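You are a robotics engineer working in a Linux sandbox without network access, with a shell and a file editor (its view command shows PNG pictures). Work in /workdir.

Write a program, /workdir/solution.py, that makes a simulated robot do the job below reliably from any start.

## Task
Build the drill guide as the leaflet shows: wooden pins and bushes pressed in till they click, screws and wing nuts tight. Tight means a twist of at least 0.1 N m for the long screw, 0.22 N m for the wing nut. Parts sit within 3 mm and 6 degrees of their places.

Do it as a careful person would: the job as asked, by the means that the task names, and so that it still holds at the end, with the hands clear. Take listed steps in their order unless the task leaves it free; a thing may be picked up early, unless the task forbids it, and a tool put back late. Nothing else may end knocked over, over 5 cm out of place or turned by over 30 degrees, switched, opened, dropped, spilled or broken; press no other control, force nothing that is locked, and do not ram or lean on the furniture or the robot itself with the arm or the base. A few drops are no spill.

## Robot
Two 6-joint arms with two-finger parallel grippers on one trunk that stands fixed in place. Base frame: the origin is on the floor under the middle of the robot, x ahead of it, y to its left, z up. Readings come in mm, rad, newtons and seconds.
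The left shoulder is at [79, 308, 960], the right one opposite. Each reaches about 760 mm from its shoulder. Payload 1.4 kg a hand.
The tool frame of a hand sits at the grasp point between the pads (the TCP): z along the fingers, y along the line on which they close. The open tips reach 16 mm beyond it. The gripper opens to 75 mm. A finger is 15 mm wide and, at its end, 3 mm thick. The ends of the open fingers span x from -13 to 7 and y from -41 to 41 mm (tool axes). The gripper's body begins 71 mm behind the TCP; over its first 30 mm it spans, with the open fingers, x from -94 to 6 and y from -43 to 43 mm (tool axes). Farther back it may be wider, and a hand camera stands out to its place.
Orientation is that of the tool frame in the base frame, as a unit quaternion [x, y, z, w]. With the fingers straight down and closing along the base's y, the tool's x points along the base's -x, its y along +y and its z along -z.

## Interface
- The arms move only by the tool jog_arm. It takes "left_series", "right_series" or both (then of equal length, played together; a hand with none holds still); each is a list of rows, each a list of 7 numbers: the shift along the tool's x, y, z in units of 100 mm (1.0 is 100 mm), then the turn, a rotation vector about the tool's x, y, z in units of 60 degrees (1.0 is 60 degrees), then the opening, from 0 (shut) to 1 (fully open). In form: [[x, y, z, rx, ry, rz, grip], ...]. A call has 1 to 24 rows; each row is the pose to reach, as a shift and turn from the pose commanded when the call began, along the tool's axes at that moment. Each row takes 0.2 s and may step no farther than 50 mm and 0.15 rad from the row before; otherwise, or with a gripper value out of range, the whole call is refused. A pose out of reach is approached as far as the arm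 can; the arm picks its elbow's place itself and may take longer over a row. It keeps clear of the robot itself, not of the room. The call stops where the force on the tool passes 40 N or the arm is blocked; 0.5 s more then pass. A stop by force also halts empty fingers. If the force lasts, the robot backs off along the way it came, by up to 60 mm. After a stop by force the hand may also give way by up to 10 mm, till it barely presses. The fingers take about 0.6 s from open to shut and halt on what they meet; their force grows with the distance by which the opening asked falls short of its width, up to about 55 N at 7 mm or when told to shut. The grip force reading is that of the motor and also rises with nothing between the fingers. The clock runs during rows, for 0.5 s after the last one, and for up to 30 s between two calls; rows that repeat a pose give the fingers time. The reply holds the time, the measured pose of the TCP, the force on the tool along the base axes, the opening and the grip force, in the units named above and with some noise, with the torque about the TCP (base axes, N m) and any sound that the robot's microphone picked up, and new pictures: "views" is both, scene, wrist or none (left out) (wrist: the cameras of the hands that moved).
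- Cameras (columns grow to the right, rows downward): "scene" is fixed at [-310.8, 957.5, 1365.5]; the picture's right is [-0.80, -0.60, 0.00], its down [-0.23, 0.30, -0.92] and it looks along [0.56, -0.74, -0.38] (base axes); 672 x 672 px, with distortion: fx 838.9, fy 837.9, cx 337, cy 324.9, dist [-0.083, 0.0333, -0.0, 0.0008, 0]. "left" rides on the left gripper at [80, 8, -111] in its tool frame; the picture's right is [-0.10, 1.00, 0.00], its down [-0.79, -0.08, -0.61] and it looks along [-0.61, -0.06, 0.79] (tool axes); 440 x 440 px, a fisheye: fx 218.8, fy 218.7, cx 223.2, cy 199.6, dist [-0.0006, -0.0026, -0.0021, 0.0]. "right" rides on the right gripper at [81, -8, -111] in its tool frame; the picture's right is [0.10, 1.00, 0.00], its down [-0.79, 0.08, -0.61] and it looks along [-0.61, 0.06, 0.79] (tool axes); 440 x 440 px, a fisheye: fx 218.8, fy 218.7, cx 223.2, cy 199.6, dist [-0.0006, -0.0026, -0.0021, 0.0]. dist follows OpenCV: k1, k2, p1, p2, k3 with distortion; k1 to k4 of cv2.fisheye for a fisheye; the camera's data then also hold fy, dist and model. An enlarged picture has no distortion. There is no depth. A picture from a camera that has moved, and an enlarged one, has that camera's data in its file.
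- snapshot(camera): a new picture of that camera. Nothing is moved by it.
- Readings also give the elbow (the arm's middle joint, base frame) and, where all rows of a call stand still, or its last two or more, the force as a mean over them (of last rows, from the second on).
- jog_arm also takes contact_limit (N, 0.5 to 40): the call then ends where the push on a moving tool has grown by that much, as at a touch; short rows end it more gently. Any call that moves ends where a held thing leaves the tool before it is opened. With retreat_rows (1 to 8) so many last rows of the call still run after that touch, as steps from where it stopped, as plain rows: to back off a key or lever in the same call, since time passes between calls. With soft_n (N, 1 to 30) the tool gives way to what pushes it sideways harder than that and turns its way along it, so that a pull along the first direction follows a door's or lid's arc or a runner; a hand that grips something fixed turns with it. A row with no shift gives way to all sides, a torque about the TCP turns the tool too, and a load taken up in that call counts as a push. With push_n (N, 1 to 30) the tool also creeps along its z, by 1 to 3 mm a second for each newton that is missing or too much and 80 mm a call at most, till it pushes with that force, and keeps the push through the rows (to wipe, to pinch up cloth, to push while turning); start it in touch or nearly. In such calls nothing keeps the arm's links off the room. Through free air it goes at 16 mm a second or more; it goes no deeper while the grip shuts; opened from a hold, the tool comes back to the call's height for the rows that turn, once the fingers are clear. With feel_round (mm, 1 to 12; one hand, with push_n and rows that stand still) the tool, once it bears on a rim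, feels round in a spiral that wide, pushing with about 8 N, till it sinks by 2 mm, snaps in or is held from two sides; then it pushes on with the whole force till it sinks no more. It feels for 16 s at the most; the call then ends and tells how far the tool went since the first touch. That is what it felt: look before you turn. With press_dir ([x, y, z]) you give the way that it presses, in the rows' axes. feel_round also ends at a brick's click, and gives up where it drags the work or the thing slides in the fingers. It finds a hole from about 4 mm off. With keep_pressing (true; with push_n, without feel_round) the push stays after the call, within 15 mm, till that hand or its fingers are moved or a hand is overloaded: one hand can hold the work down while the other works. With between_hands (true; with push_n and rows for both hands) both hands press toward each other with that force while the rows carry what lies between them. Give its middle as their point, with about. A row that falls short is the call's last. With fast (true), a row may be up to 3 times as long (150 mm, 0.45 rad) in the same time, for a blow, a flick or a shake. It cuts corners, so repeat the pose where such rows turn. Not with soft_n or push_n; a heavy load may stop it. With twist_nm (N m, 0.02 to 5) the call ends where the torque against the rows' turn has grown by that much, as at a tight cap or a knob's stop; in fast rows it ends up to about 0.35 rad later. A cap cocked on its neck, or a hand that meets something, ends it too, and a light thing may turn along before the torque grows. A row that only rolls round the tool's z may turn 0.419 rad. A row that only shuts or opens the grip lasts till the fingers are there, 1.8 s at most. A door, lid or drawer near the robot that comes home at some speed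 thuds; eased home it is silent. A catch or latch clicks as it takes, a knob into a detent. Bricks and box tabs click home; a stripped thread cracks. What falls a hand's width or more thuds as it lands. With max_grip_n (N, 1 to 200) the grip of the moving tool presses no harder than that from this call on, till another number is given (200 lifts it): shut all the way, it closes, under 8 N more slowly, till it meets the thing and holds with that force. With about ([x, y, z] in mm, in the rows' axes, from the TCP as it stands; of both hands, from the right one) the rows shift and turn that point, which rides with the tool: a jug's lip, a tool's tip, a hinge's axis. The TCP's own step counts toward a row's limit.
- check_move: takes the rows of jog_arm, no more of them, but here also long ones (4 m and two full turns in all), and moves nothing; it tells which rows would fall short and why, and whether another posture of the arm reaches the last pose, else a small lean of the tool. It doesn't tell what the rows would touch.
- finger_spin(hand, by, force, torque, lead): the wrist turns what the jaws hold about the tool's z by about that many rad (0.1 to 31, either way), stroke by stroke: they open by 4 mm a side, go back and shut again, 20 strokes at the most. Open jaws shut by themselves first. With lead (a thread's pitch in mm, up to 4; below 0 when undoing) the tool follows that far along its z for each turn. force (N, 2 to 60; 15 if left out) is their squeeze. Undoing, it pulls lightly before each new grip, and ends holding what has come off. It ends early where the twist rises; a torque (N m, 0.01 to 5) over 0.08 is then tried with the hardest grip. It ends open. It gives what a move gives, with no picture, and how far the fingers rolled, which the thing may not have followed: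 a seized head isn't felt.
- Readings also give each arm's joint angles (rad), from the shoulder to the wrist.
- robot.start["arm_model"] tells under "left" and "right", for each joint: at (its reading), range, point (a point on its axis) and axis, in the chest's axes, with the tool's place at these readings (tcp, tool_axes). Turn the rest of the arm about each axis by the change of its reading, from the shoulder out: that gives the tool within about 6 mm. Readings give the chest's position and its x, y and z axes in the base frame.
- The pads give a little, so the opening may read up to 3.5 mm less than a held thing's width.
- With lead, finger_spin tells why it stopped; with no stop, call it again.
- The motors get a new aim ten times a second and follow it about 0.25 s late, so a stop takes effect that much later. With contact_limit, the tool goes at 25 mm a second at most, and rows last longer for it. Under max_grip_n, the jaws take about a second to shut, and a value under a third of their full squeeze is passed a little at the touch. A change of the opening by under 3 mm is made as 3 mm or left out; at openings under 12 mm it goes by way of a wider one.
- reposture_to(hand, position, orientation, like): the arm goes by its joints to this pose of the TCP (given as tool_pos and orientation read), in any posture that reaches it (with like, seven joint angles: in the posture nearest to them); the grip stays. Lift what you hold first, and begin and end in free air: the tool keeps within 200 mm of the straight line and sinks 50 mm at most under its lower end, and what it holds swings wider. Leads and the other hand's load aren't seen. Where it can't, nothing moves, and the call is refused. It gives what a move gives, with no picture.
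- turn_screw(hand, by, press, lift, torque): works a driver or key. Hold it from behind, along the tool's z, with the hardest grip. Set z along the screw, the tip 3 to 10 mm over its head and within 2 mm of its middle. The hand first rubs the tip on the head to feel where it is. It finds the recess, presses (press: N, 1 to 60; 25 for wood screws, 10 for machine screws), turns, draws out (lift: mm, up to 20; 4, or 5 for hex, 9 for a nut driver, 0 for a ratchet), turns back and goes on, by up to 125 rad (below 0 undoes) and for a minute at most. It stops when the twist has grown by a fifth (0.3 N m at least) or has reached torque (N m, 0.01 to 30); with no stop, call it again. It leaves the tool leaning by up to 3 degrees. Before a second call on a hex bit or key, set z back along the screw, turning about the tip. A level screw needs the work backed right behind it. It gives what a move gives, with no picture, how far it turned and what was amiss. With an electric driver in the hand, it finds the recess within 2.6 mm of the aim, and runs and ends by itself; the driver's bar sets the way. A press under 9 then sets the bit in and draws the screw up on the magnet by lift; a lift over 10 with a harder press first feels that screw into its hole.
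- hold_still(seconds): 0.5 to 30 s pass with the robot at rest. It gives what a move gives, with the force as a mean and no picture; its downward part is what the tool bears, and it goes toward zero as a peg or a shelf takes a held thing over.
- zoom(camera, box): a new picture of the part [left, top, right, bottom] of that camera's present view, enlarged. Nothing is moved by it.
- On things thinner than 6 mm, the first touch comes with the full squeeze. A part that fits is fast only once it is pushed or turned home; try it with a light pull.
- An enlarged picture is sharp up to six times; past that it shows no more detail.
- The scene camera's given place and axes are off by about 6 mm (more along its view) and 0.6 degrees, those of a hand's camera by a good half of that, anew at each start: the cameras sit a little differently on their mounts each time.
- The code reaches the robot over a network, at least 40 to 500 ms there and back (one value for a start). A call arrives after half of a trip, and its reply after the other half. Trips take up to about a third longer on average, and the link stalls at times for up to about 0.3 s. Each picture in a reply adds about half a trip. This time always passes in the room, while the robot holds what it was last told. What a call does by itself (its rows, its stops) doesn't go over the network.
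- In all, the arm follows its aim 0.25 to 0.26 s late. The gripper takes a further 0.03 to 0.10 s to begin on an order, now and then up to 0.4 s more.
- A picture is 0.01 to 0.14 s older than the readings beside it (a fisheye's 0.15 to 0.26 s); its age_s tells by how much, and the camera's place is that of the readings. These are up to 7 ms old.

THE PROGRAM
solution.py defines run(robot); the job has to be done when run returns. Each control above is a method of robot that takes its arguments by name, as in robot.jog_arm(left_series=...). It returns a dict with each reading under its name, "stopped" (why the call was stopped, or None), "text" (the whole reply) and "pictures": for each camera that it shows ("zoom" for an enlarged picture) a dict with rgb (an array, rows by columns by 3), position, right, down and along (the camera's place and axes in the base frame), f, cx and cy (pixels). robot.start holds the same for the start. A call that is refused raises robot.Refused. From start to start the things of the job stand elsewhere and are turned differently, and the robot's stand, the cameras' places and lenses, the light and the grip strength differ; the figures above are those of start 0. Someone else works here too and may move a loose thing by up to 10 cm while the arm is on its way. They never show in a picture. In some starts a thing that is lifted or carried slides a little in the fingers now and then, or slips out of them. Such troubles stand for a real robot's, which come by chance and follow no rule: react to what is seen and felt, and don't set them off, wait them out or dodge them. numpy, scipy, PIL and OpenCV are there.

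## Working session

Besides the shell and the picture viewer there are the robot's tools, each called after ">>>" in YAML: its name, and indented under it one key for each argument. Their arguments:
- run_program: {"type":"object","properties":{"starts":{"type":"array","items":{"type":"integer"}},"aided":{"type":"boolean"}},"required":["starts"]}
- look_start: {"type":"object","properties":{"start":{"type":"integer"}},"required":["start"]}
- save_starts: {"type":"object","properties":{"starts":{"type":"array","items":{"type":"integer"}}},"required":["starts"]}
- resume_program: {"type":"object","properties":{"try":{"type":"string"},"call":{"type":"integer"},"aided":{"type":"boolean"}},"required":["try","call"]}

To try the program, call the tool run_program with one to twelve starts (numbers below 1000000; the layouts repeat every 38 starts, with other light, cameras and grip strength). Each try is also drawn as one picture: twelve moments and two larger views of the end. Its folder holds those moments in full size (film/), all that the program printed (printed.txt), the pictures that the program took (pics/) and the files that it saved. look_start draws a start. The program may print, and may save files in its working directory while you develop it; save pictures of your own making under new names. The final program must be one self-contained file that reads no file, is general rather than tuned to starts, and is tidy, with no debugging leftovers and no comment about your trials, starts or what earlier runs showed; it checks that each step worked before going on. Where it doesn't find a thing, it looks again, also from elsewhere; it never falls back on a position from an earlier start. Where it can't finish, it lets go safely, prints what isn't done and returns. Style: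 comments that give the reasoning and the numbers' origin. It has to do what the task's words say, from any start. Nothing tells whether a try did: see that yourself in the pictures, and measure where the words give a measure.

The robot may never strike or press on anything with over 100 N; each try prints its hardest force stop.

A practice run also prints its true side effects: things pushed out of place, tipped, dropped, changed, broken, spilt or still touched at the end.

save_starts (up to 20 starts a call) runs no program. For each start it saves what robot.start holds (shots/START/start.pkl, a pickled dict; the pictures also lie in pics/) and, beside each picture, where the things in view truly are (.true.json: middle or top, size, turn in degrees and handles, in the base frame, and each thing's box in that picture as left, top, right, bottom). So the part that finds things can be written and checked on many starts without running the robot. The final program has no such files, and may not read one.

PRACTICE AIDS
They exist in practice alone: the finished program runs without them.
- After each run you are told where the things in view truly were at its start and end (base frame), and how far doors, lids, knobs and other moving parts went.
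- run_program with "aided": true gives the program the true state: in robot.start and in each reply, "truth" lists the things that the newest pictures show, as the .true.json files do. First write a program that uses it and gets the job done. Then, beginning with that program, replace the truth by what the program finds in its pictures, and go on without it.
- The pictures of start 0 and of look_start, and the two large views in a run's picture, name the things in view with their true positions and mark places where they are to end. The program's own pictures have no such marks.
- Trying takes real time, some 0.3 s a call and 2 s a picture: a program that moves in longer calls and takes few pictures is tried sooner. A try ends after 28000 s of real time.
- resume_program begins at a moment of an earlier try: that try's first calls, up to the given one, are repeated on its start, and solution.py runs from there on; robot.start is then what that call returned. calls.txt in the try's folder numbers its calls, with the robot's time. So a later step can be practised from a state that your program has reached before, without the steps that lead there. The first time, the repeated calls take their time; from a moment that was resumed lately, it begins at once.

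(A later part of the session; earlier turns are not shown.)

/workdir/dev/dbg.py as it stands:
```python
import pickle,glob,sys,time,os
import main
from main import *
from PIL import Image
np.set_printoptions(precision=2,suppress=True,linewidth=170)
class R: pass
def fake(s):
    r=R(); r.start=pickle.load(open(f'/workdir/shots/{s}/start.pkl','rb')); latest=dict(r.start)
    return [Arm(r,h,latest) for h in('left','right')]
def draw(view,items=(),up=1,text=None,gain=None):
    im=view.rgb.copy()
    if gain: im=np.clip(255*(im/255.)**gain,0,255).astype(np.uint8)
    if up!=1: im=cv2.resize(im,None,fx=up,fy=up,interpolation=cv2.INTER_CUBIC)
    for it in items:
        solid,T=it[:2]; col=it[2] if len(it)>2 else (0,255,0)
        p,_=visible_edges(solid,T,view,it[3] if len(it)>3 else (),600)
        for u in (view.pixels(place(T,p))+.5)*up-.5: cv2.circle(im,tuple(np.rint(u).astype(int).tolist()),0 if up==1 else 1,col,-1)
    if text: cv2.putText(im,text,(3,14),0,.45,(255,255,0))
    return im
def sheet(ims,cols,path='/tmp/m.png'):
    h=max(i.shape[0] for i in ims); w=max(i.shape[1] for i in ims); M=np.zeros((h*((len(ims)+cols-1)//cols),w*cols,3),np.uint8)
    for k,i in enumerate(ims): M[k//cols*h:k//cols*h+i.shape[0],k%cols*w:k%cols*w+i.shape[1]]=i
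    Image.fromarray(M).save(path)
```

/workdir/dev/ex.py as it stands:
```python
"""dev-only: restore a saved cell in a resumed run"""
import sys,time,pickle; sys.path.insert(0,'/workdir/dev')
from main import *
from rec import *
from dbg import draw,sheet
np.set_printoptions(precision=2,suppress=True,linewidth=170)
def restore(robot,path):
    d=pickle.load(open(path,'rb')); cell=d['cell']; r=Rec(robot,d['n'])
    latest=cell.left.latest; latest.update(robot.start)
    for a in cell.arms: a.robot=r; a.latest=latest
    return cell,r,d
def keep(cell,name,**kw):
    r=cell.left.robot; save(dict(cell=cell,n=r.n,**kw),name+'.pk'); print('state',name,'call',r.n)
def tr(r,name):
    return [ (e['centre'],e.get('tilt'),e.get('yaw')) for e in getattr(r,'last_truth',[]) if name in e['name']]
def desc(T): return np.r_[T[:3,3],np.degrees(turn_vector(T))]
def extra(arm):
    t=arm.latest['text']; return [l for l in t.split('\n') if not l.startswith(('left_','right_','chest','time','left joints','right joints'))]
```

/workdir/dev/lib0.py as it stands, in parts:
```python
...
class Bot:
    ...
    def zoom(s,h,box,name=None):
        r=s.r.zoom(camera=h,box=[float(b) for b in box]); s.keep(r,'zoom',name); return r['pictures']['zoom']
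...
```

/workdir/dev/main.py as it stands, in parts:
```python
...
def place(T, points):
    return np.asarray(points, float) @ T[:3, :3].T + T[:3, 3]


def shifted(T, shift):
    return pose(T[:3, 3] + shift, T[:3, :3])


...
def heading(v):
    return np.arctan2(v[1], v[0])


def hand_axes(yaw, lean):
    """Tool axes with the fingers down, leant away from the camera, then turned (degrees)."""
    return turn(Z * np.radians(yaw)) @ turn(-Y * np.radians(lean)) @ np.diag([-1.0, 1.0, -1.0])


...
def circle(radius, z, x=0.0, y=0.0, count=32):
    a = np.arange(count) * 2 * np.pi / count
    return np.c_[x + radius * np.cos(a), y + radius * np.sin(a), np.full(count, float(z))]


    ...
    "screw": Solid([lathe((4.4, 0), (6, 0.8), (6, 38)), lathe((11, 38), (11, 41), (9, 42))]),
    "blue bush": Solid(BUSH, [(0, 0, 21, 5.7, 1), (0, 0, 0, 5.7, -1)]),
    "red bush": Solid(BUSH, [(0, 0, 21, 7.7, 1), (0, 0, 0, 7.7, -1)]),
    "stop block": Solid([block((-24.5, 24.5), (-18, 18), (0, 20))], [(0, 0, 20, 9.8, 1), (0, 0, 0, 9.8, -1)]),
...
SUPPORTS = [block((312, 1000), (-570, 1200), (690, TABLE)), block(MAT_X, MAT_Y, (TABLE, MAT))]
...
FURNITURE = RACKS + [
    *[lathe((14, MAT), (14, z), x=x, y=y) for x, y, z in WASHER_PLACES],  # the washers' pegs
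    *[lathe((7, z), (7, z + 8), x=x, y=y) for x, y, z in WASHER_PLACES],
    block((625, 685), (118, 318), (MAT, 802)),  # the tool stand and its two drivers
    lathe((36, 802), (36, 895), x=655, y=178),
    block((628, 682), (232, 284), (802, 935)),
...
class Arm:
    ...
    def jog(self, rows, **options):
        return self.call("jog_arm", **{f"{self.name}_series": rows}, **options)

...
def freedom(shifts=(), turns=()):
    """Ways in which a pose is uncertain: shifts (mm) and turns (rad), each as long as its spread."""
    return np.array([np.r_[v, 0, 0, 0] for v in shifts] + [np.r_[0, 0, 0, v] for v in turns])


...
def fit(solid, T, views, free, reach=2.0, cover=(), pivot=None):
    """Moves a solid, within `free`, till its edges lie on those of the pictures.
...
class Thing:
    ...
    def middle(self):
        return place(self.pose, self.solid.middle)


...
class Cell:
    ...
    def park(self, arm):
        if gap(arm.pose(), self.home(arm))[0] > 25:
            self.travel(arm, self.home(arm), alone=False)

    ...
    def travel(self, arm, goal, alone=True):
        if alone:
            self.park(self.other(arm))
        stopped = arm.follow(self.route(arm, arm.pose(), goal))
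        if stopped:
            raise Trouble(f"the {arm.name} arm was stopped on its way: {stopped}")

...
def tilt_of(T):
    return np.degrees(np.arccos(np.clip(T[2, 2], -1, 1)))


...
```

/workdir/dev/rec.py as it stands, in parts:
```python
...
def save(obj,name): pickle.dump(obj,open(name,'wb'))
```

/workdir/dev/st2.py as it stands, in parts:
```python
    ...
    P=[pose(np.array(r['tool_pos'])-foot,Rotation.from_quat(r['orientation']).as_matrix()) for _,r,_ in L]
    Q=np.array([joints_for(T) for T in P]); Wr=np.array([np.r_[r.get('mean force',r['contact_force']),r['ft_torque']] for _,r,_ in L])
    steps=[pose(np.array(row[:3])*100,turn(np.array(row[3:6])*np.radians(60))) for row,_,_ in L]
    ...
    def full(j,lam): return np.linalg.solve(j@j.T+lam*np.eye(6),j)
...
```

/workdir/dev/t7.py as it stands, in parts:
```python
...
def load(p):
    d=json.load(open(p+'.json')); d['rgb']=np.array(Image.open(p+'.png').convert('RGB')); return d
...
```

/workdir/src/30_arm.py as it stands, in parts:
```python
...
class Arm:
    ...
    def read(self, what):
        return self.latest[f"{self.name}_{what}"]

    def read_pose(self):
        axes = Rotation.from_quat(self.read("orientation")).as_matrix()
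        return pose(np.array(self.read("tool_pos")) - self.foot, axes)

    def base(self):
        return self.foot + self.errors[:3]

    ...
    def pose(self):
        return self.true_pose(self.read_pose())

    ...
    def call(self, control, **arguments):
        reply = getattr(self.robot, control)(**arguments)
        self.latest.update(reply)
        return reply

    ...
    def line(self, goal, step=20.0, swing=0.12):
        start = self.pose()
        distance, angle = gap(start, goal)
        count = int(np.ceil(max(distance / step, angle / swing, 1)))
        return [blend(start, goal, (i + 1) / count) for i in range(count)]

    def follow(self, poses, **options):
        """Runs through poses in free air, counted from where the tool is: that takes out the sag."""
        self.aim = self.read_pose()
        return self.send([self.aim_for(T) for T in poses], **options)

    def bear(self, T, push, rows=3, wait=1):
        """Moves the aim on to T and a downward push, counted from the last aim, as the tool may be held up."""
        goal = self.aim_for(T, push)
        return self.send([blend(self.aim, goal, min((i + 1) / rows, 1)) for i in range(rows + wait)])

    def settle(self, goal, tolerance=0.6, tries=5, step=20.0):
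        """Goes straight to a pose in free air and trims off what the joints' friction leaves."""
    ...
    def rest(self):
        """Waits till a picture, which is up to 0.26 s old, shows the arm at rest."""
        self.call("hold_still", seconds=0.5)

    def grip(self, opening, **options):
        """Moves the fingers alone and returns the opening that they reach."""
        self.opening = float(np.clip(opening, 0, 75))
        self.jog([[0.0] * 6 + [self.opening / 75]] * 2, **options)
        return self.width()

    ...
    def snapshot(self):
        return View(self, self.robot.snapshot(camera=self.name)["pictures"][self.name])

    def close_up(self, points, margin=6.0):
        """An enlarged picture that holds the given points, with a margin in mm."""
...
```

```bash
cd /workdir && cat > solution.py <<'EOF'
import sys; sys.path.insert(0,'/workdir/dev')
from ex import *
def run(robot):
    cell,r,d=restore(robot,'/workdir/runs/015_start1/a.pk'); r.n=138; arm=cell.left; ims=[]; arm.aim=arm.read_pose()
    board=[t for t in cell.things if t.kind=='board'][0]; hole=place(board.pose,(40,48,21)); pin=arm.held
    def repo(A):
        arm.call('reposture_to',hand='left',position=(A[:3,3]+arm.foot).tolist(),orientation=Rotation.from_matrix(A[:3,:3]).as_quat().tolist()); arm.aim=A
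    arm.grip(20); pin.pose=pose(hole-9*Z); arm.held=None
    arm.follow(arm.line(shifted(arm.pose(),Z*30),8)); arm.grip(0); cell.park(arm)
    arm=cell.right; arm.aim=arm.read_pose(); arm.grip(0)
    yaw=np.degrees(heading(hole-arm.base())); axes=hand_axes(yaw,15); TIP=np.array([0.,0,16])
    def at(dz): return pose(place(pin.pose,Z*(44+dz))-axes@TIP,axes)
    cell.travel(arm,at(25)); arm.settle(at(20),1); arm.rest()
    v=arm.close_up(place(pin.pose,pin.solid.corners),10); w=arm.snapshot()
    B,s=fit(board.solid,board.pose,[w,v],freedom((3*X,3*Y,1.5*Z),(0.02*Z,)),3,[(pin.solid,pin.pose)]); board.pose=B; hole=place(B,(40,48,21)); print('board',desc(B),s)
    pin.pose,s=fit(pin.solid,pose(hole-9*Z),[v],freedom((0.3*X,0.3*Y,4*Z),(0.02*X,0.02*Y)),3,[(board.solid,B)],hole); print('pin',desc(pin.pose)-np.r_[hole,0,0,0],s)
    ims.append(draw(v,[(pin.solid,pin.pose,(0,255,0),[(board.solid,B)])]))
    arm.settle(at(6),0.7); keep(cell,'a')
    A=arm.read_pose(); arm.call('reposture_to',hand='right',position=(A[:3,3]+arm.foot).tolist(),orientation=arm.read('orientation')); arm.aim=A
    def rel(): return place(arm.pose(),TIP)-place(pin.pose,Z*44)
    G=at(0)
    for push in (0,3,8,15,22,28,34,40,46):
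        G[2,3]=min(G[2,3],arm.pose()[2,3]); s=arm.bear(G,push); print(push,rel(),arm.read('contact_force'),s,extra(arm))
        if push in(3,22,46) or s: ims.append(draw(arm.close_up(place(pin.pose,pin.solid.corners),10)))
        if s or arm.read('contact_force')[2]>34: break
    arm.bear(G,0); arm.follow(arm.line(at(20),5)); arm.rest(); v=arm.close_up(place(pin.pose,pin.solid.corners),10)
    pin.pose,s=fit(pin.solid,pose(hole-12*Z),[v],freedom((0.3*X,0.3*Y,4*Z),(0.02*X,0.02*Y)),4,[(board.solid,B)],hole); print('pin',desc(pin.pose)-np.r_[hole,0,0,0],s)
    ims.append(draw(v,[(pin.solid,pin.pose,(0,255,0),[(board.solid,B)])])); keep(cell,'b')
    sheet(ims,5,'m.png')
EOF
```

```text
(no output)
```

>>> resume_program:
  try: "025_start1"
  call: 138

```text
start 1: the program ran to its end; ended at 246 s after 35 calls; force stops 0; side effects: none; picture: runs/028_start1/film.png
truly, at the start (base frame, mm): guide fence middle [355.0, -112.0, 752.0], turned -90.0 degrees; bush plate middle [285.0, -112.0, 748.0], turned -90.0 degrees; stop block middle [263.0, -304.0, 752.0], turned 74.0 degrees; wide washer middle [375.0, -362.0, 753.0], turned -90.0 degrees; stop block middle [256.0, -367.0, 752.0], turned 109.0 degrees; wide washer middle [375.0, -422.0, 753.0], turned -90.0 degrees; index pin middle [286.0, 70.0, 762.0], turned 119.0 degrees; blue drill bush middle [235.0, 220.0, 752.0], turned -147.0 degrees; red drill bush middle [265.0, 158.0, 752.0], turned 107.0 degrees; blue drill bush middle [332.0, 207.0, 753.0], turned -84.0 degrees; red drill bush middle [465.0, 236.0, 752.0], turned 31.0 degrees; blue drill bush middle [237.0, 305.0, 752.0], turned 131.0 degrees; red drill bush middle [379.0, 158.0, 752.0], turned 106.0 degrees; blue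 drill bush middle [230.0, 162.0, 752.0], turned 78.0 degrees; locating pin middle [425.0, 288.0, 764.0], turned -90.0 degrees; long screw middle [260.0, 34.0, 746.0], turned -19.0 degrees
truly, at the end (base frame, mm): guide fence middle [355.0, -112.0, 752.0], turned -90.0 degrees; bush plate middle [285.0, -112.0, 748.0], turned -90.0 degrees; stop block middle [263.0, -304.0, 752.0], turned 74.0 degrees; wide washer middle [375.0, -362.0, 753.0], turned -90.0 degrees; stop block middle [256.0, -367.0, 752.0], turned 109.0 degrees; wide washer middle [375.0, -422.0, 753.0], turned -90.0 degrees; index pin middle [286.0, 70.0, 762.0], turned 119.0 degrees; blue drill bush middle [235.0, 220.0, 752.0], turned -147.0 degrees; red drill bush middle [265.0, 158.0, 752.0], turned 107.0 degrees; blue drill bush middle [335.0, 208.0, 751.0], turned -90.0 degrees; red drill bush middle [465.0, 236.0, 752.0], turned 31.0 degrees; blue drill bush middle [237.0, 305.0, 752.0], turned 131.0 degrees; red drill bush middle [379.0, 158.0, 752.0], turned 106.0 degrees; blue drill bush middle [230.0, 162.0, 752.0], turned 78.0 degrees; locating pin middle [425.0, 288.0, 764.0], turned -90.0 degrees; long screw middle [260.0, 34.0, 746.0], turned -19.0 degrees
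board [ 569.8  -111.92  742.06    0.13    0.1    -0.09] 0.8417108505988147
pin [  0.13  -0.16 -10.17  -1.27   0.62   0.  ] 0.8102739852066974
state a call 156
0 [ 0.06 -1.02  5.13] [-3.8, -1.1, 0.9] None []
3 [ 0.25 -1.24  4.75] [-1.7, -1.2, 2.3] None []
8 [-0.55 -0.79  3.79] [-3.1, -1.5, 6.5] None []
15 [-0.59 -1.8   2.64] [1.2, 1.6, 10.4] None []
22 [-1.41 -3.68  0.94] [1.7, 1.3, 15.2] None []
28 [-2.86 -4.22  0.12] [1.8, 2.2, 19.2] None []
34 [-4.75 -4.71 -2.14] [0.1, -0.1, 21.1] None []
40 [-5.52 -5.56 -3.64] [0.7, -0.5, 25.9] None []
46 [-7.59 -5.96 -9.48] [2.4, 1.5, 27.9] None []
pin [ -0.11   0.   -10.54   0.29   1.85   0.  ] 0.78154993003067
state b call 173
```

View /workdir/runs/028_start1/m.png

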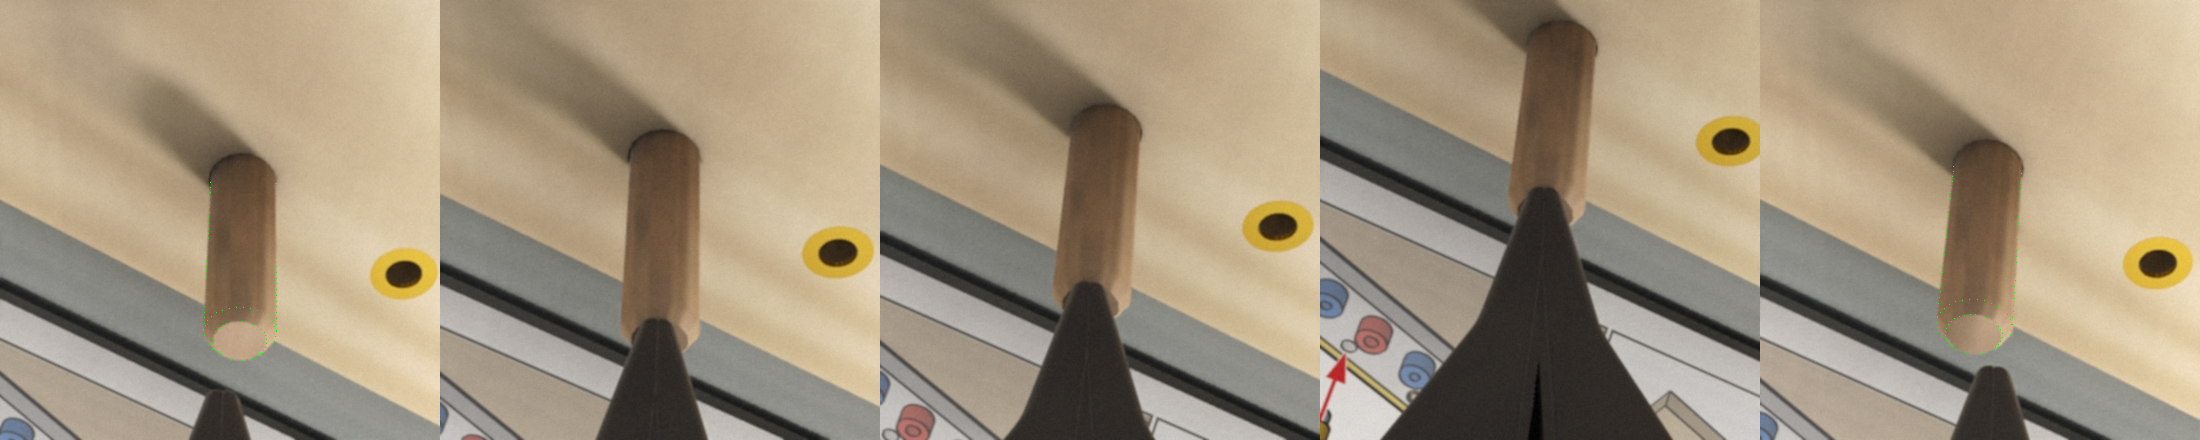

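```bash
cd /workdir && cat > solution.py <<'EOF'
import sys; sys.path.insert(0,'/workdir/dev')
from ex import *
def run(robot):
    cell,r,d=restore(robot,'/workdir/runs/028_start1/a.pk'); arm=cell.right; ims=[]; arm.aim=arm.read_pose()
    board=[t for t in cell.things if t.kind=='board'][0]; hole=place(board.pose,(40,48,21)); pin=[t for t in cell.things if t.kind=='pin'][0]
    yaw=np.degrees(heading(hole-arm.base())); axes=hand_axes(yaw,15); TIP=np.array([5.,0,19])
    def at(dz): return pose(place(pin.pose,Z*(44+dz))-axes@TIP,axes)
    def rel(): return place(arm.pose(),TIP)-place(pin.pose,Z*44)
    def pic():
        ims.append(draw(arm.close_up(place(pin.pose,pin.solid.corners),10))); print([e for e in r.last_truth if 'pin' in e['name']])
    arm.settle(at(5),0.7); arm.settle(at(1),0.7); print(rel()); pic()
    for push in (5,15,25,30,30):
        down=arm.pose()[:3,:3].T@-Z
        rep=arm.jog([[0.]*7]*10,push_n=push,press_dir=down.tolist()); print(push,rel(),arm.read('contact_force'),rep['stopped'],extra(arm)); pic()
        if rep['stopped']: break
    sheet(ims,6,'m.png')
EOF
```

```text
(no output)
```

>>> resume_program:
  try: "028_start1"
  call: 156
  aided: true

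```text
start 1: the program ran to its end; ended at 244 s after 17 calls; force stops 1, the hardest at 75 N; side effects: jig dowel2 is still touched; picture: runs/029_start1/film.png
truly, at the start (base frame, mm): guide fence middle [355.0, -112.0, 752.0], turned -90.0 degrees; bush plate middle [285.0, -112.0, 748.0], turned -90.0 degrees; stop block middle [263.0, -304.0, 752.0], turned 74.0 degrees; wide washer middle [375.0, -362.0, 753.0], turned -90.0 degrees; stop block middle [256.0, -367.0, 752.0], turned 109.0 degrees; wide washer middle [375.0, -422.0, 753.0], turned -90.0 degrees; index pin middle [286.0, 70.0, 762.0], turned 119.0 degrees; blue drill bush middle [235.0, 220.0, 752.0], turned -147.0 degrees; red drill bush middle [265.0, 158.0, 752.0], turned 107.0 degrees; blue drill bush middle [332.0, 207.0, 753.0], turned -84.0 degrees; red drill bush middle [465.0, 236.0, 752.0], turned 31.0 degrees; blue drill bush middle [237.0, 305.0, 752.0], turned 131.0 degrees; red drill bush middle [379.0, 158.0, 752.0], turned 106.0 degrees; blue drill bush middle [230.0, 162.0, 752.0], turned 78.0 degrees; locating pin middle [425.0, 288.0, 764.0], turned -90.0 degrees; long screw middle [260.0, 34.0, 746.0], turned -19.0 degrees
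truly, at the end (base frame, mm): guide fence middle [355.0, -112.0, 752.0], turned -90.0 degrees; bush plate middle [285.0, -112.0, 748.0], turned -90.0 degrees; stop block middle [263.0, -304.0, 752.0], turned 74.0 degrees; wide washer middle [375.0, -362.0, 753.0], turned -90.0 degrees; wide washer middle [375.0, -422.0, 753.0], turned -90.0 degrees; index pin middle [286.0, 70.0, 762.0], turned 119.0 degrees; blue drill bush middle [235.0, 220.0, 752.0], turned -147.0 degrees; red drill bush middle [265.0, 158.0, 752.0], turned 107.0 degrees; blue drill bush middle [335.0, 207.0, 751.0], turned -90.0 degrees; red drill bush middle [465.0, 236.0, 752.0], turned 31.0 degrees; blue drill bush middle [237.0, 305.0, 752.0], turned 131.0 degrees; red drill bush middle [379.0, 158.0, 752.0], turned 106.0 degrees; blue drill bush middle [230.0, 162.0, 752.0], turned 78.0 degrees; locating pin middle [425.0, 288.0, 764.0], turned -90.0 degrees; long screw middle [260.0, 34.0, 746.0], turned -19.0 degrees; wing nut middle [477.0, -490.0, 750.0], turned 9.0 degrees
[0.61 1.36 1.59]
[{'name': 'index pin', 'centre': [286.0, 70.0, 762.0], 'size': [20.0, 20.0, 41.0], 'yaw': 119.0, 'tilt': 0, 'foot_top_z': [742.0, 783.0]}, {'name': 'locating pin', 'centre': [425.0, 288.0, 764.0], 'size': [10.0, 10.0, 44.0], 'yaw': -90.0, 'tilt': 0, 'foot_top_z': [742.0, 786.0]}]
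5 [2.22 2.12 0.46] [2.8, 1.0, 6.6] None []
[{'name': 'index pin', 'centre': [286.0, 70.0, 762.0], 'size': [20.0, 20.0, 41.0], 'yaw': 119.0, 'tilt': 0, 'foot_top_z': [742.0, 783.0]}, {'name': 'locating pin', 'centre': [425.0, 288.0, 764.0], 'size': [10.0, 10.0, 44.0], 'yaw': -90.0, 'tilt': 0, 'foot_top_z': [742.0, 786.0]}]
15 [ 3.1   2.52 -1.9 ] [-2.2, -2.0, 12.9] None []
[{'name': 'index pin', 'centre': [286.0, 70.0, 762.0], 'size': [20.0, 20.0, 41.0], 'yaw': 119.0, 'tilt': 0, 'foot_top_z': [742.0, 783.0]}, {'name': 'locating pin', 'centre': [425.0, 288.0, 764.0], 'size': [10.0, 10.0, 44.0], 'yaw': -90.0, 'tilt': 0, 'foot_top_z': [742.0, 786.0]}]
25 [ 12.83   8.32 -32.67] [-4.8, -2.7, -0.7] stopped in row 9 (right hand): the force on the tool passed its limit at 75 N (the readings are from after the stop); the commanded pose is now the measured one ['stops so far: 1, the hardest at 75 N', 'stopped in row 9 (right hand): the force on the tool passed its limit at 75 N (the readings are from after the stop); the commanded pose is now the measured one']
[{'name': 'index pin', 'centre': [286.0, 70.0, 762.0], 'size': [20.0, 20.0, 41.0], 'yaw': 119.0, 'tilt': 0, 'foot_top_z': [742.0, 783.0]}, {'name': 'locating pin', 'centre': [425.0, 288.0, 764.0], 'size': [10.0, 10.0, 44.0], 'yaw': -90.0, 'tilt': 0, 'foot_top_z': [742.0, 786.0]}]
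```

View /workdir/runs/029_start1/m.png

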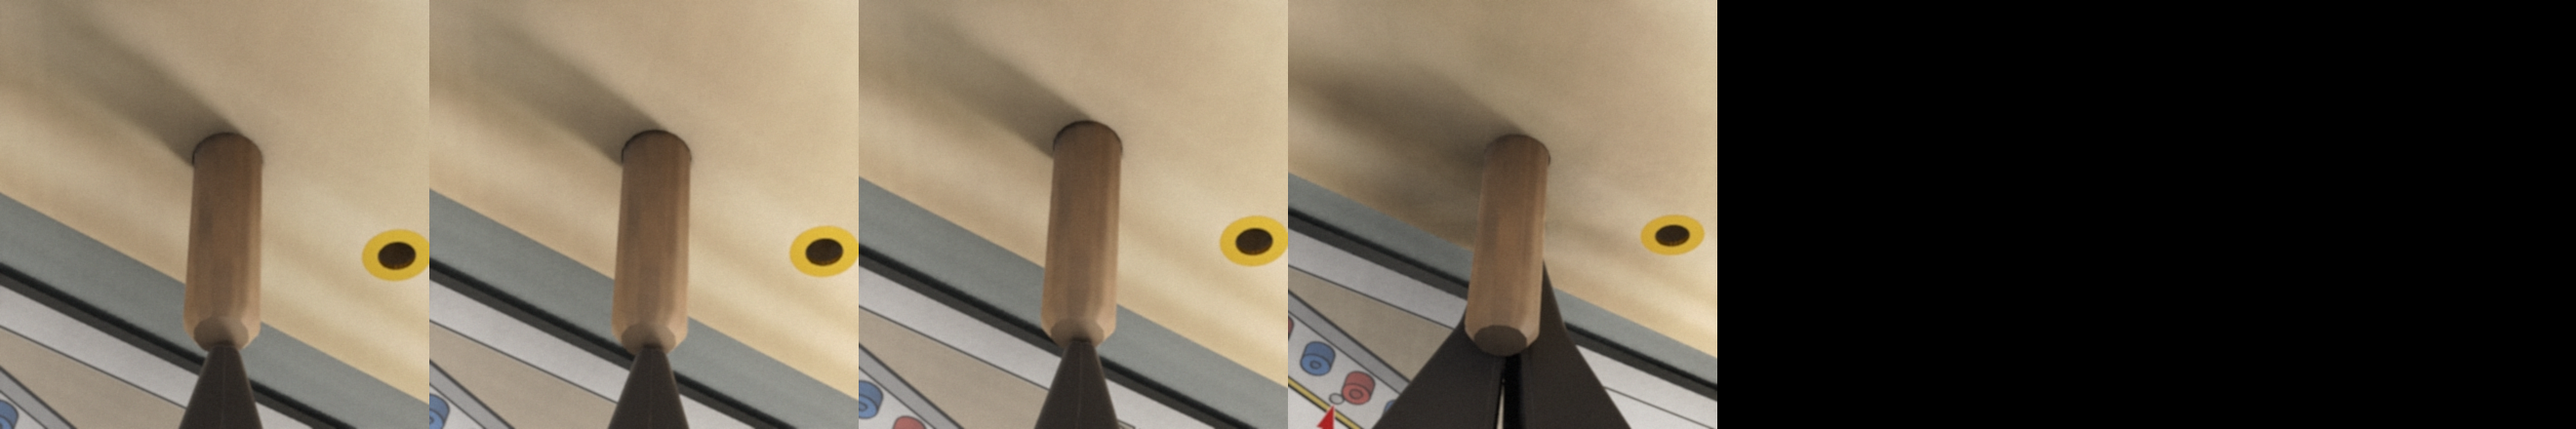

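```bash
cd /workdir && grep -il "sound\|click" runs/*/printed.txt runs/*/log.txt runs/*/calls.txt | head; sed -n 130,140p runs/025_start1/calls.txt | cut -c1-300; ls pics | head -30; cat > solution.py <<'EOF'
import sys; sys.path.insert(0,'/workdir/dev')
from ex import *
def run(robot):
    cell,r,d=restore(robot,'/workdir/runs/028_start1/b.pk'); arm=cell.right; ims=[]; arm.aim=arm.read_pose()
    board=[t for t in cell.things if t.kind=='board'][0]; hole=place(board.pose,(40,48,21)); pin=[t for t in cell.things if t.kind=='pin'][0]
    arm.grip(75); arm.follow(arm.line(shifted(arm.pose(),Z*30),10)); arm.rest()
    rep=r.snapshot(camera='right'); print([e for e in rep['truth'] if 'pin' in e['name'] or 'board' in e['name']]); print(rep['text'][:600])
    ims.append(rep['pictures']['right']['rgb'])
    for box in ((20,290,130,400),(120,290,230,400),(220,290,330,400),(320,290,430,400)):
        ims.append(r.zoom(camera='right',box=list(box))['pictures']['zoom']['rgb'])
    sheet(ims,5,'m.png')
EOF
```

```text
130 173.9 s jog_arm
131 174.9 s jog_arm
132 175.8 s jog_arm
133 176.6 s jog_arm
134 177.7 s hold_still
135 197.1 s jog_arm
136 197.2 s zoom
137 198.2 s reposture_to
138 199.3 s hold_still
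139 201.5 s jog_arm
140 202.7 s hold_still
leaf.png
m1.png
m2.png
```

>>> resume_program:
  try: "028_start1"
  call: 173
  aided: true

```text
start 1: the program ran to its end; ended at 251 s after 8 calls; force stops 0; side effects: none; picture: runs/030_start1/film.png
truly, at the start (base frame, mm): guide fence middle [355.0, -112.0, 752.0], turned -90.0 degrees; bush plate middle [285.0, -112.0, 748.0], turned -90.0 degrees; stop block middle [263.0, -304.0, 752.0], turned 74.0 degrees; wide washer middle [375.0, -362.0, 753.0], turned -90.0 degrees; stop block middle [256.0, -367.0, 752.0], turned 109.0 degrees; wide washer middle [375.0, -422.0, 753.0], turned -90.0 degrees; index pin middle [286.0, 70.0, 762.0], turned 119.0 degrees; blue drill bush middle [235.0, 220.0, 752.0], turned -147.0 degrees; red drill bush middle [265.0, 158.0, 752.0], turned 107.0 degrees; blue drill bush middle [332.0, 207.0, 753.0], turned -84.0 degrees; red drill bush middle [465.0, 236.0, 752.0], turned 31.0 degrees; blue drill bush middle [237.0, 305.0, 752.0], turned 131.0 degrees; red drill bush middle [379.0, 158.0, 752.0], turned 106.0 degrees; blue drill bush middle [230.0, 162.0, 752.0], turned 78.0 degrees; locating pin middle [425.0, 288.0, 764.0], turned -90.0 degrees; long screw middle [260.0, 34.0, 746.0], turned -19.0 degrees
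truly, at the end (base frame, mm): guide fence middle [355.0, -112.0, 752.0], turned -90.0 degrees; bush plate middle [285.0, -112.0, 748.0], turned -90.0 degrees; stop block middle [263.0, -304.0, 752.0], turned 74.0 degrees; wide washer middle [375.0, -362.0, 753.0], turned -90.0 degrees; stop block middle [256.0, -367.0, 752.0], turned 109.0 degrees; wide washer middle [375.0, -422.0, 753.0], turned -90.0 degrees; index pin middle [286.0, 70.0, 762.0], turned 119.0 degrees; blue drill bush middle [235.0, 220.0, 752.0], turned -147.0 degrees; red drill bush middle [265.0, 158.0, 752.0], turned 107.0 degrees; blue drill bush middle [335.0, 208.0, 751.0], turned -90.0 degrees; red drill bush middle [465.0, 236.0, 752.0], turned 31.0 degrees; blue drill bush middle [237.0, 305.0, 752.0], turned 131.0 degrees; red drill bush middle [379.0, 158.0, 752.0], turned 106.0 degrees; blue drill bush middle [230.0, 162.0, 752.0], turned 78.0 degrees; locating pin middle [425.0, 288.0, 764.0], turned -90.0 degrees; long screw middle [260.0, 34.0, 746.0], turned -19.0 degrees
[{'name': 'index pin', 'centre': [286.0, 70.0, 762.0], 'size': [20.0, 20.0, 41.0], 'yaw': 119.0, 'tilt': 0, 'foot_top_z': [742.0, 783.0]}, {'name': 'locating pin', 'centre': [425.0, 288.0, 764.0], 'size': [10.0, 10.0, 44.0], 'yaw': -90.0, 'tilt': 0, 'foot_top_z': [742.0, 786.0]}]
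taken
```

View /workdir/runs/030_start1/m.png

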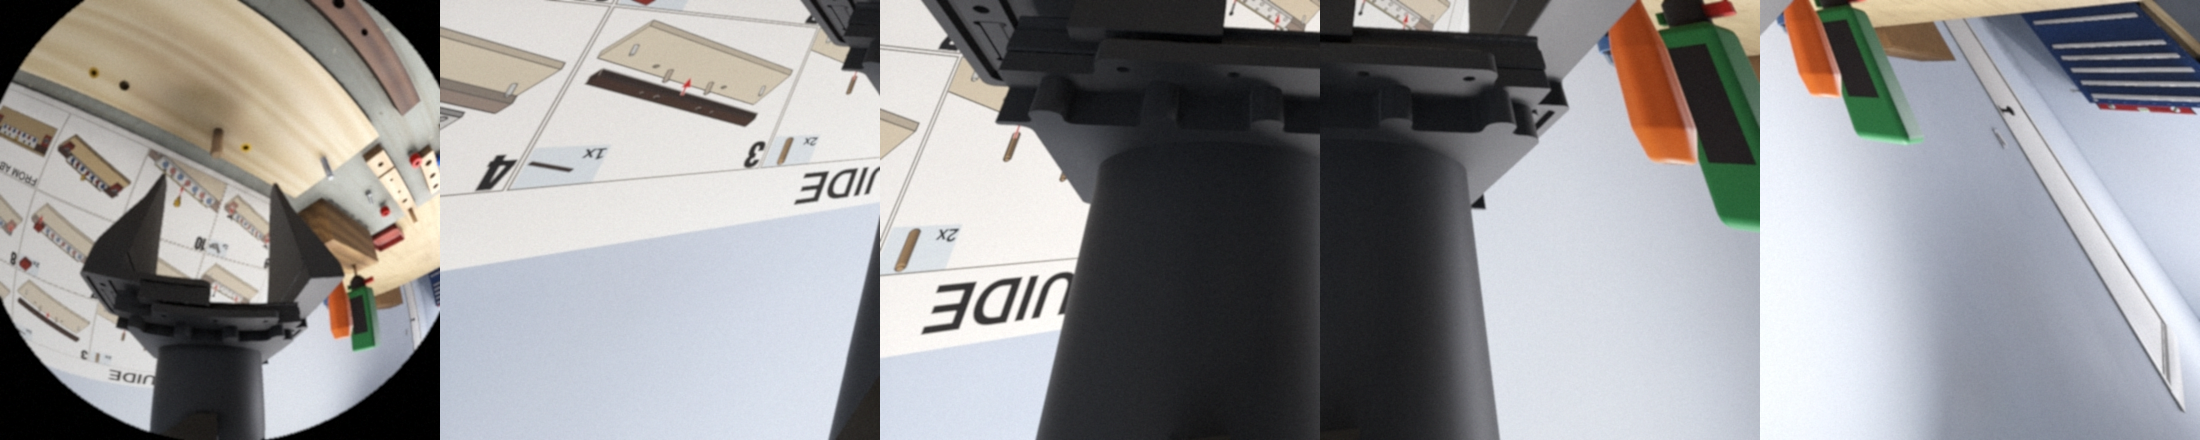

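View /workdir/pics/leaf.png

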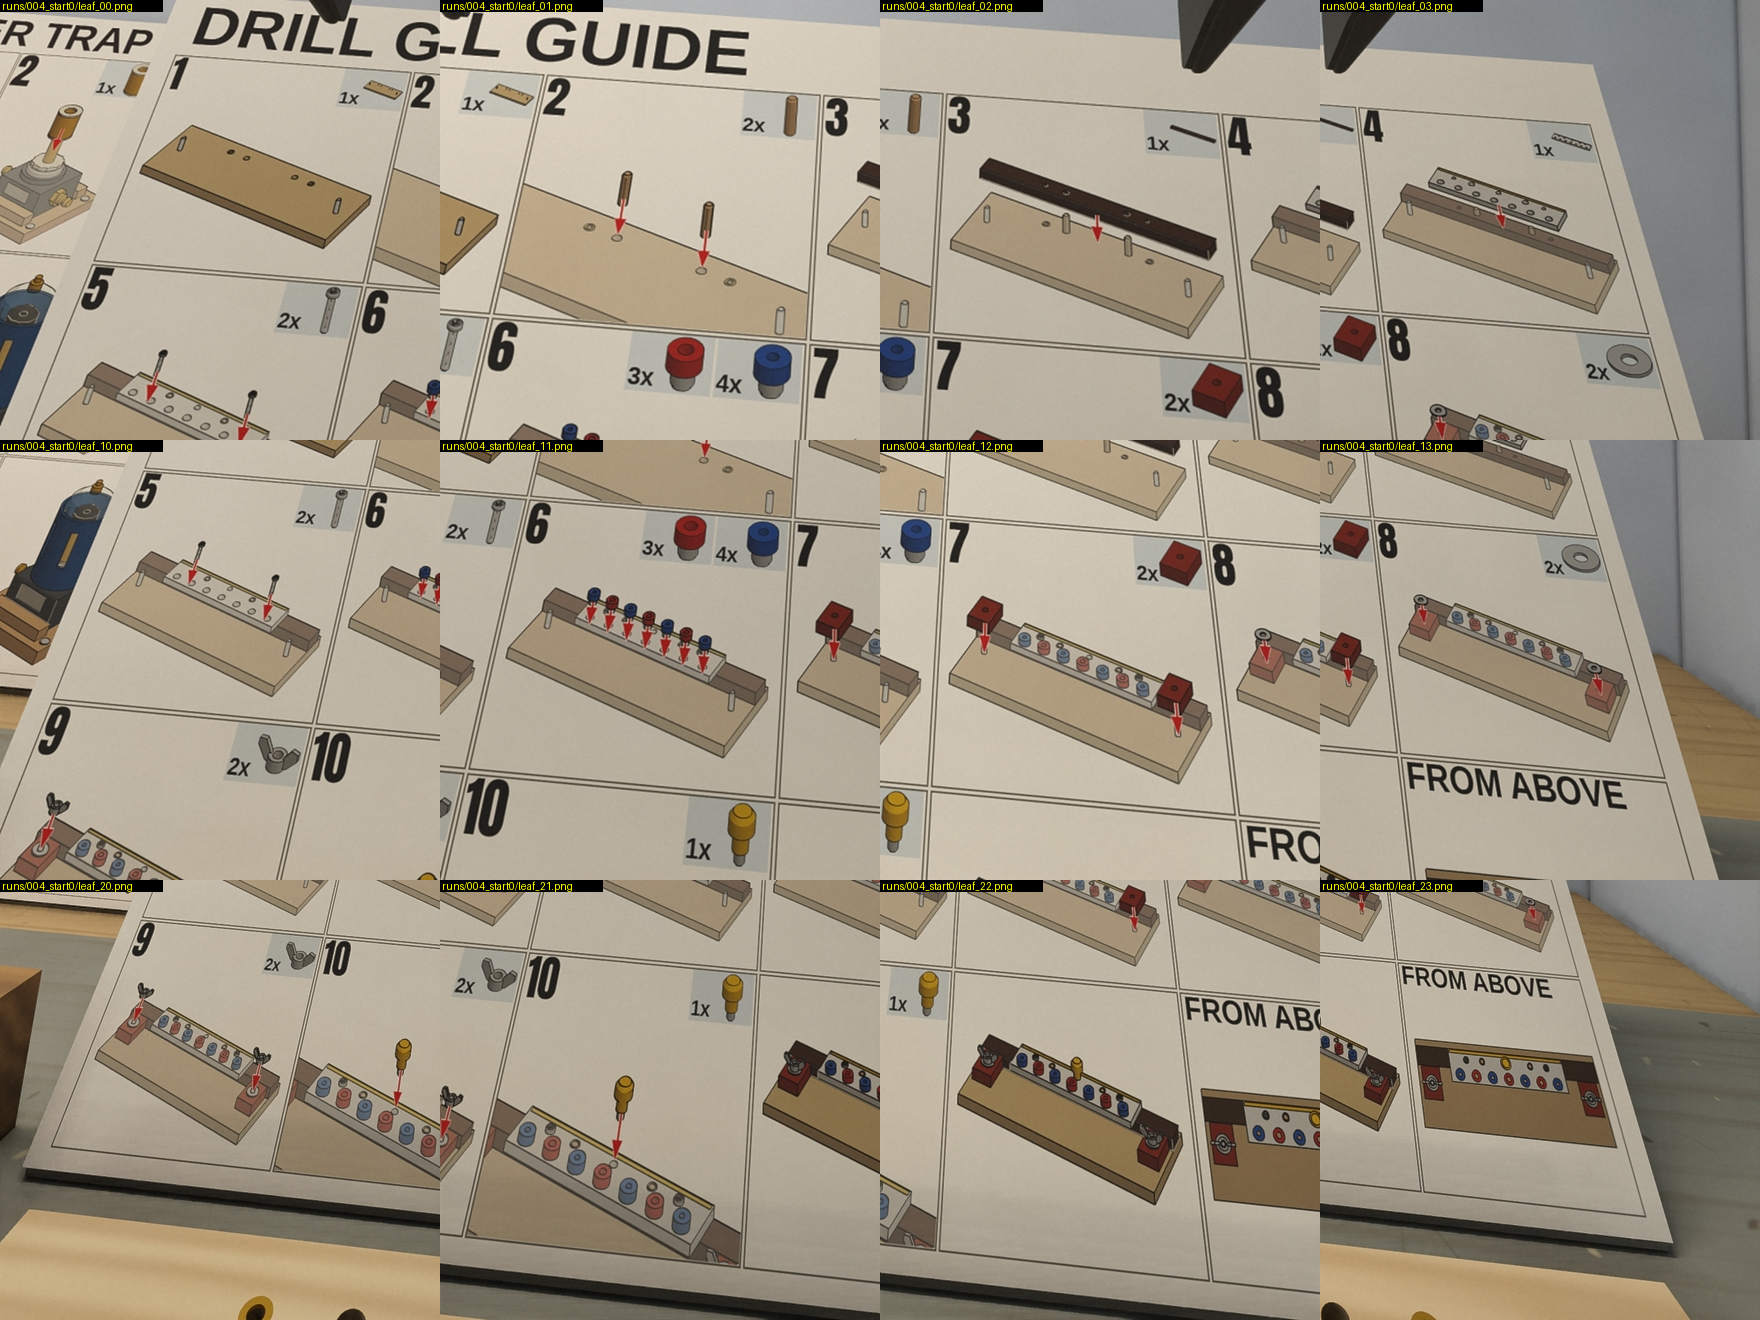

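```bash
cd /workdir && ls runs/030_start1/pics | head -20; cat runs/030_start1/pics/*right*.true.json 2>/dev/null | head -c 1500; ls runs/00[2-9]*/pics | head -80 | tr '\n' ' '
```

```text
209_zoom.json
209_zoom.png
213_right.json
213_right.png
214_zoom.json
214_zoom.png
215_zoom.json
215_zoom.png
216_zoom.json
216_zoom.png
218_zoom.json
218_zoom.png
runs/002_start1/pics: 000_left.json 000_left.png 000_right.json 000_right.png 000_scene.json 000_scene.png  runs/003_start0/pics: 000_left.json 000_left.png 000_right.json 000_right.png 000_scene.json 000_scene.png 001_zoom.json 001_zoom.png 003_right.json 003_right.png 004_zoom.json 004_zoom.png 006_left.json 006_left.png 007_scene.json 007_scene.png  runs/004_start0/pics: 000_left.json 000_left.png 000_right.json 000_right.png 000_scene.json 000_scene.png 002_right.json 002_right.png 003_zoom.json 003_zoom.png 004_zoom.json 004_zoom.png 005_zoom.json 005_zoom.png 006_zoom.json 006_zoom.png 007_zoom.json 007_zoom.png 008_zoom.json 008_zoom.png 009_zoom.json 009_zoom.png 010_zoom.json 010_zoom.png 011_zoom.json 011_zoom.png 012_zoom.json 012_zoom.png 014_zoom.json 014_zoom.png 015_zoom.json 015_zoom.png  runs/005_start0/pics: 000_left.json 000_left.png 000_right.json 000_right.png 000_scene.json 000_scene.png 003_right.json 003_right.png 004_zoom.json 004_zoom.png 005_zoom.json 005_zoom.png 006_zoom.json 006_zoom.png 010_right.json 010_right.png 011_zoom.json 011_zoom.png 012_zoom.json 
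```

```bash
cd /workdir && python -c "
from PIL import Image
a=Image.open('runs/004_start0/leaf_02.png').crop((60,150,360,340)).resize((1200,760),Image.LANCZOS)
b=Image.open('runs/004_start0/leaf_03.png').crop((50,150,310,330)).resize((1040,720),Image.LANCZOS)
c=Image.open('runs/004_start0/leaf_21.png').crop((40,200,330,390)).resize((1160,760),Image.LANCZOS)
M=Image.new('RGB',(2240,1520)); M.paste(a,(0,0)); M.paste(b,(1200,0)); M.paste(c,(0,760)); M.resize((1680,1140)).save('/tmp/m.png')"
```

```text
(no output)
```

View /tmp/m.png

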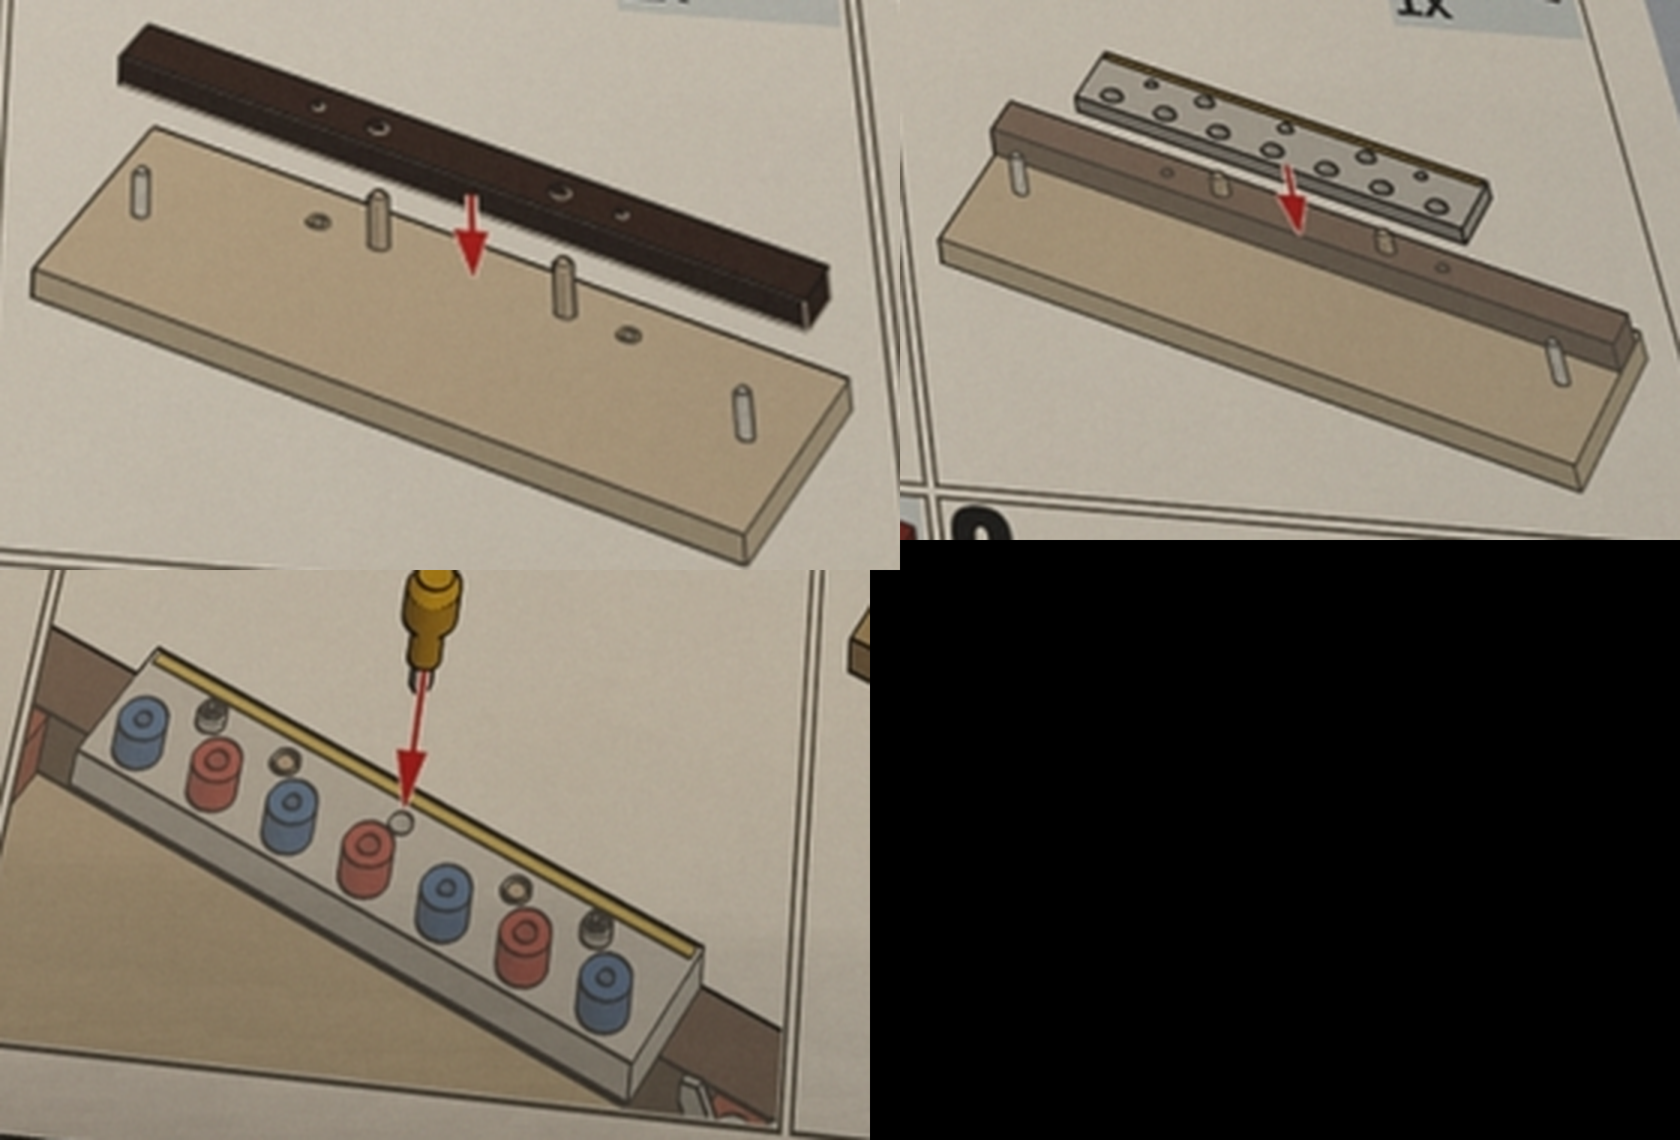

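```bash
cd /workdir/dev && cat > /tmp/a.py <<'EOF'
import sys; sys.path.insert(0,'/workdir/dev')
from ex import *
ims=[]
for s in (0,1,2,4,5,6,7,13,14,17,18,19):
    cell=pickle.load(open(f'/workdir/runs/014_start{s}/found.pk','rb'))['cell']
    im=np.full((430,1060,3),255,np.uint8)
    def px(p): return np.rint(np.c_[470-p[:,1],720-p[:,0]]).astype(np.int32)
    for c in SUPPORTS[1:]+FURNITURE: cv2.polylines(im,[cv2.convexHull(px(c))],True,(120,120,120))
    col={'blue bush':(0,0,255),'red bush':(255,0,0),'index pin':(220,180,0),'stop block':(150,0,0)}
    for t in cell.things:
        for c in t.solid.parts: cv2.polylines(im,[cv2.convexHull(px(place(t.pose,c)))],True,col.get(t.kind,(0,0,0)),2)
        if t.kind in('blue bush','red bush','index pin') and tilt_of(t.pose)>15: cv2.putText(im,'%d'%tilt_of(t.pose),tuple((px(t.middle[None])[0]+(10,-10)).tolist()),0,.6,(0,130,0),2)
    for a in cell.arms:
        for R in (530,660): cv2.circle(im,tuple(px(a.base()[None])[0].tolist()),R,(0,200,200))
    cv2.putText(im,f'{s} {(-cell.left.errors[:2]).round(-1)}',(5,25),0,.8,(0,0,0),2)
    ims.append(cv2.resize(im,None,fx=.6,fy=.6,interpolation=cv2.INTER_AREA))
sheet(ims,3)
EOF
python /tmp/a.py
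```

```text
(no output)
```

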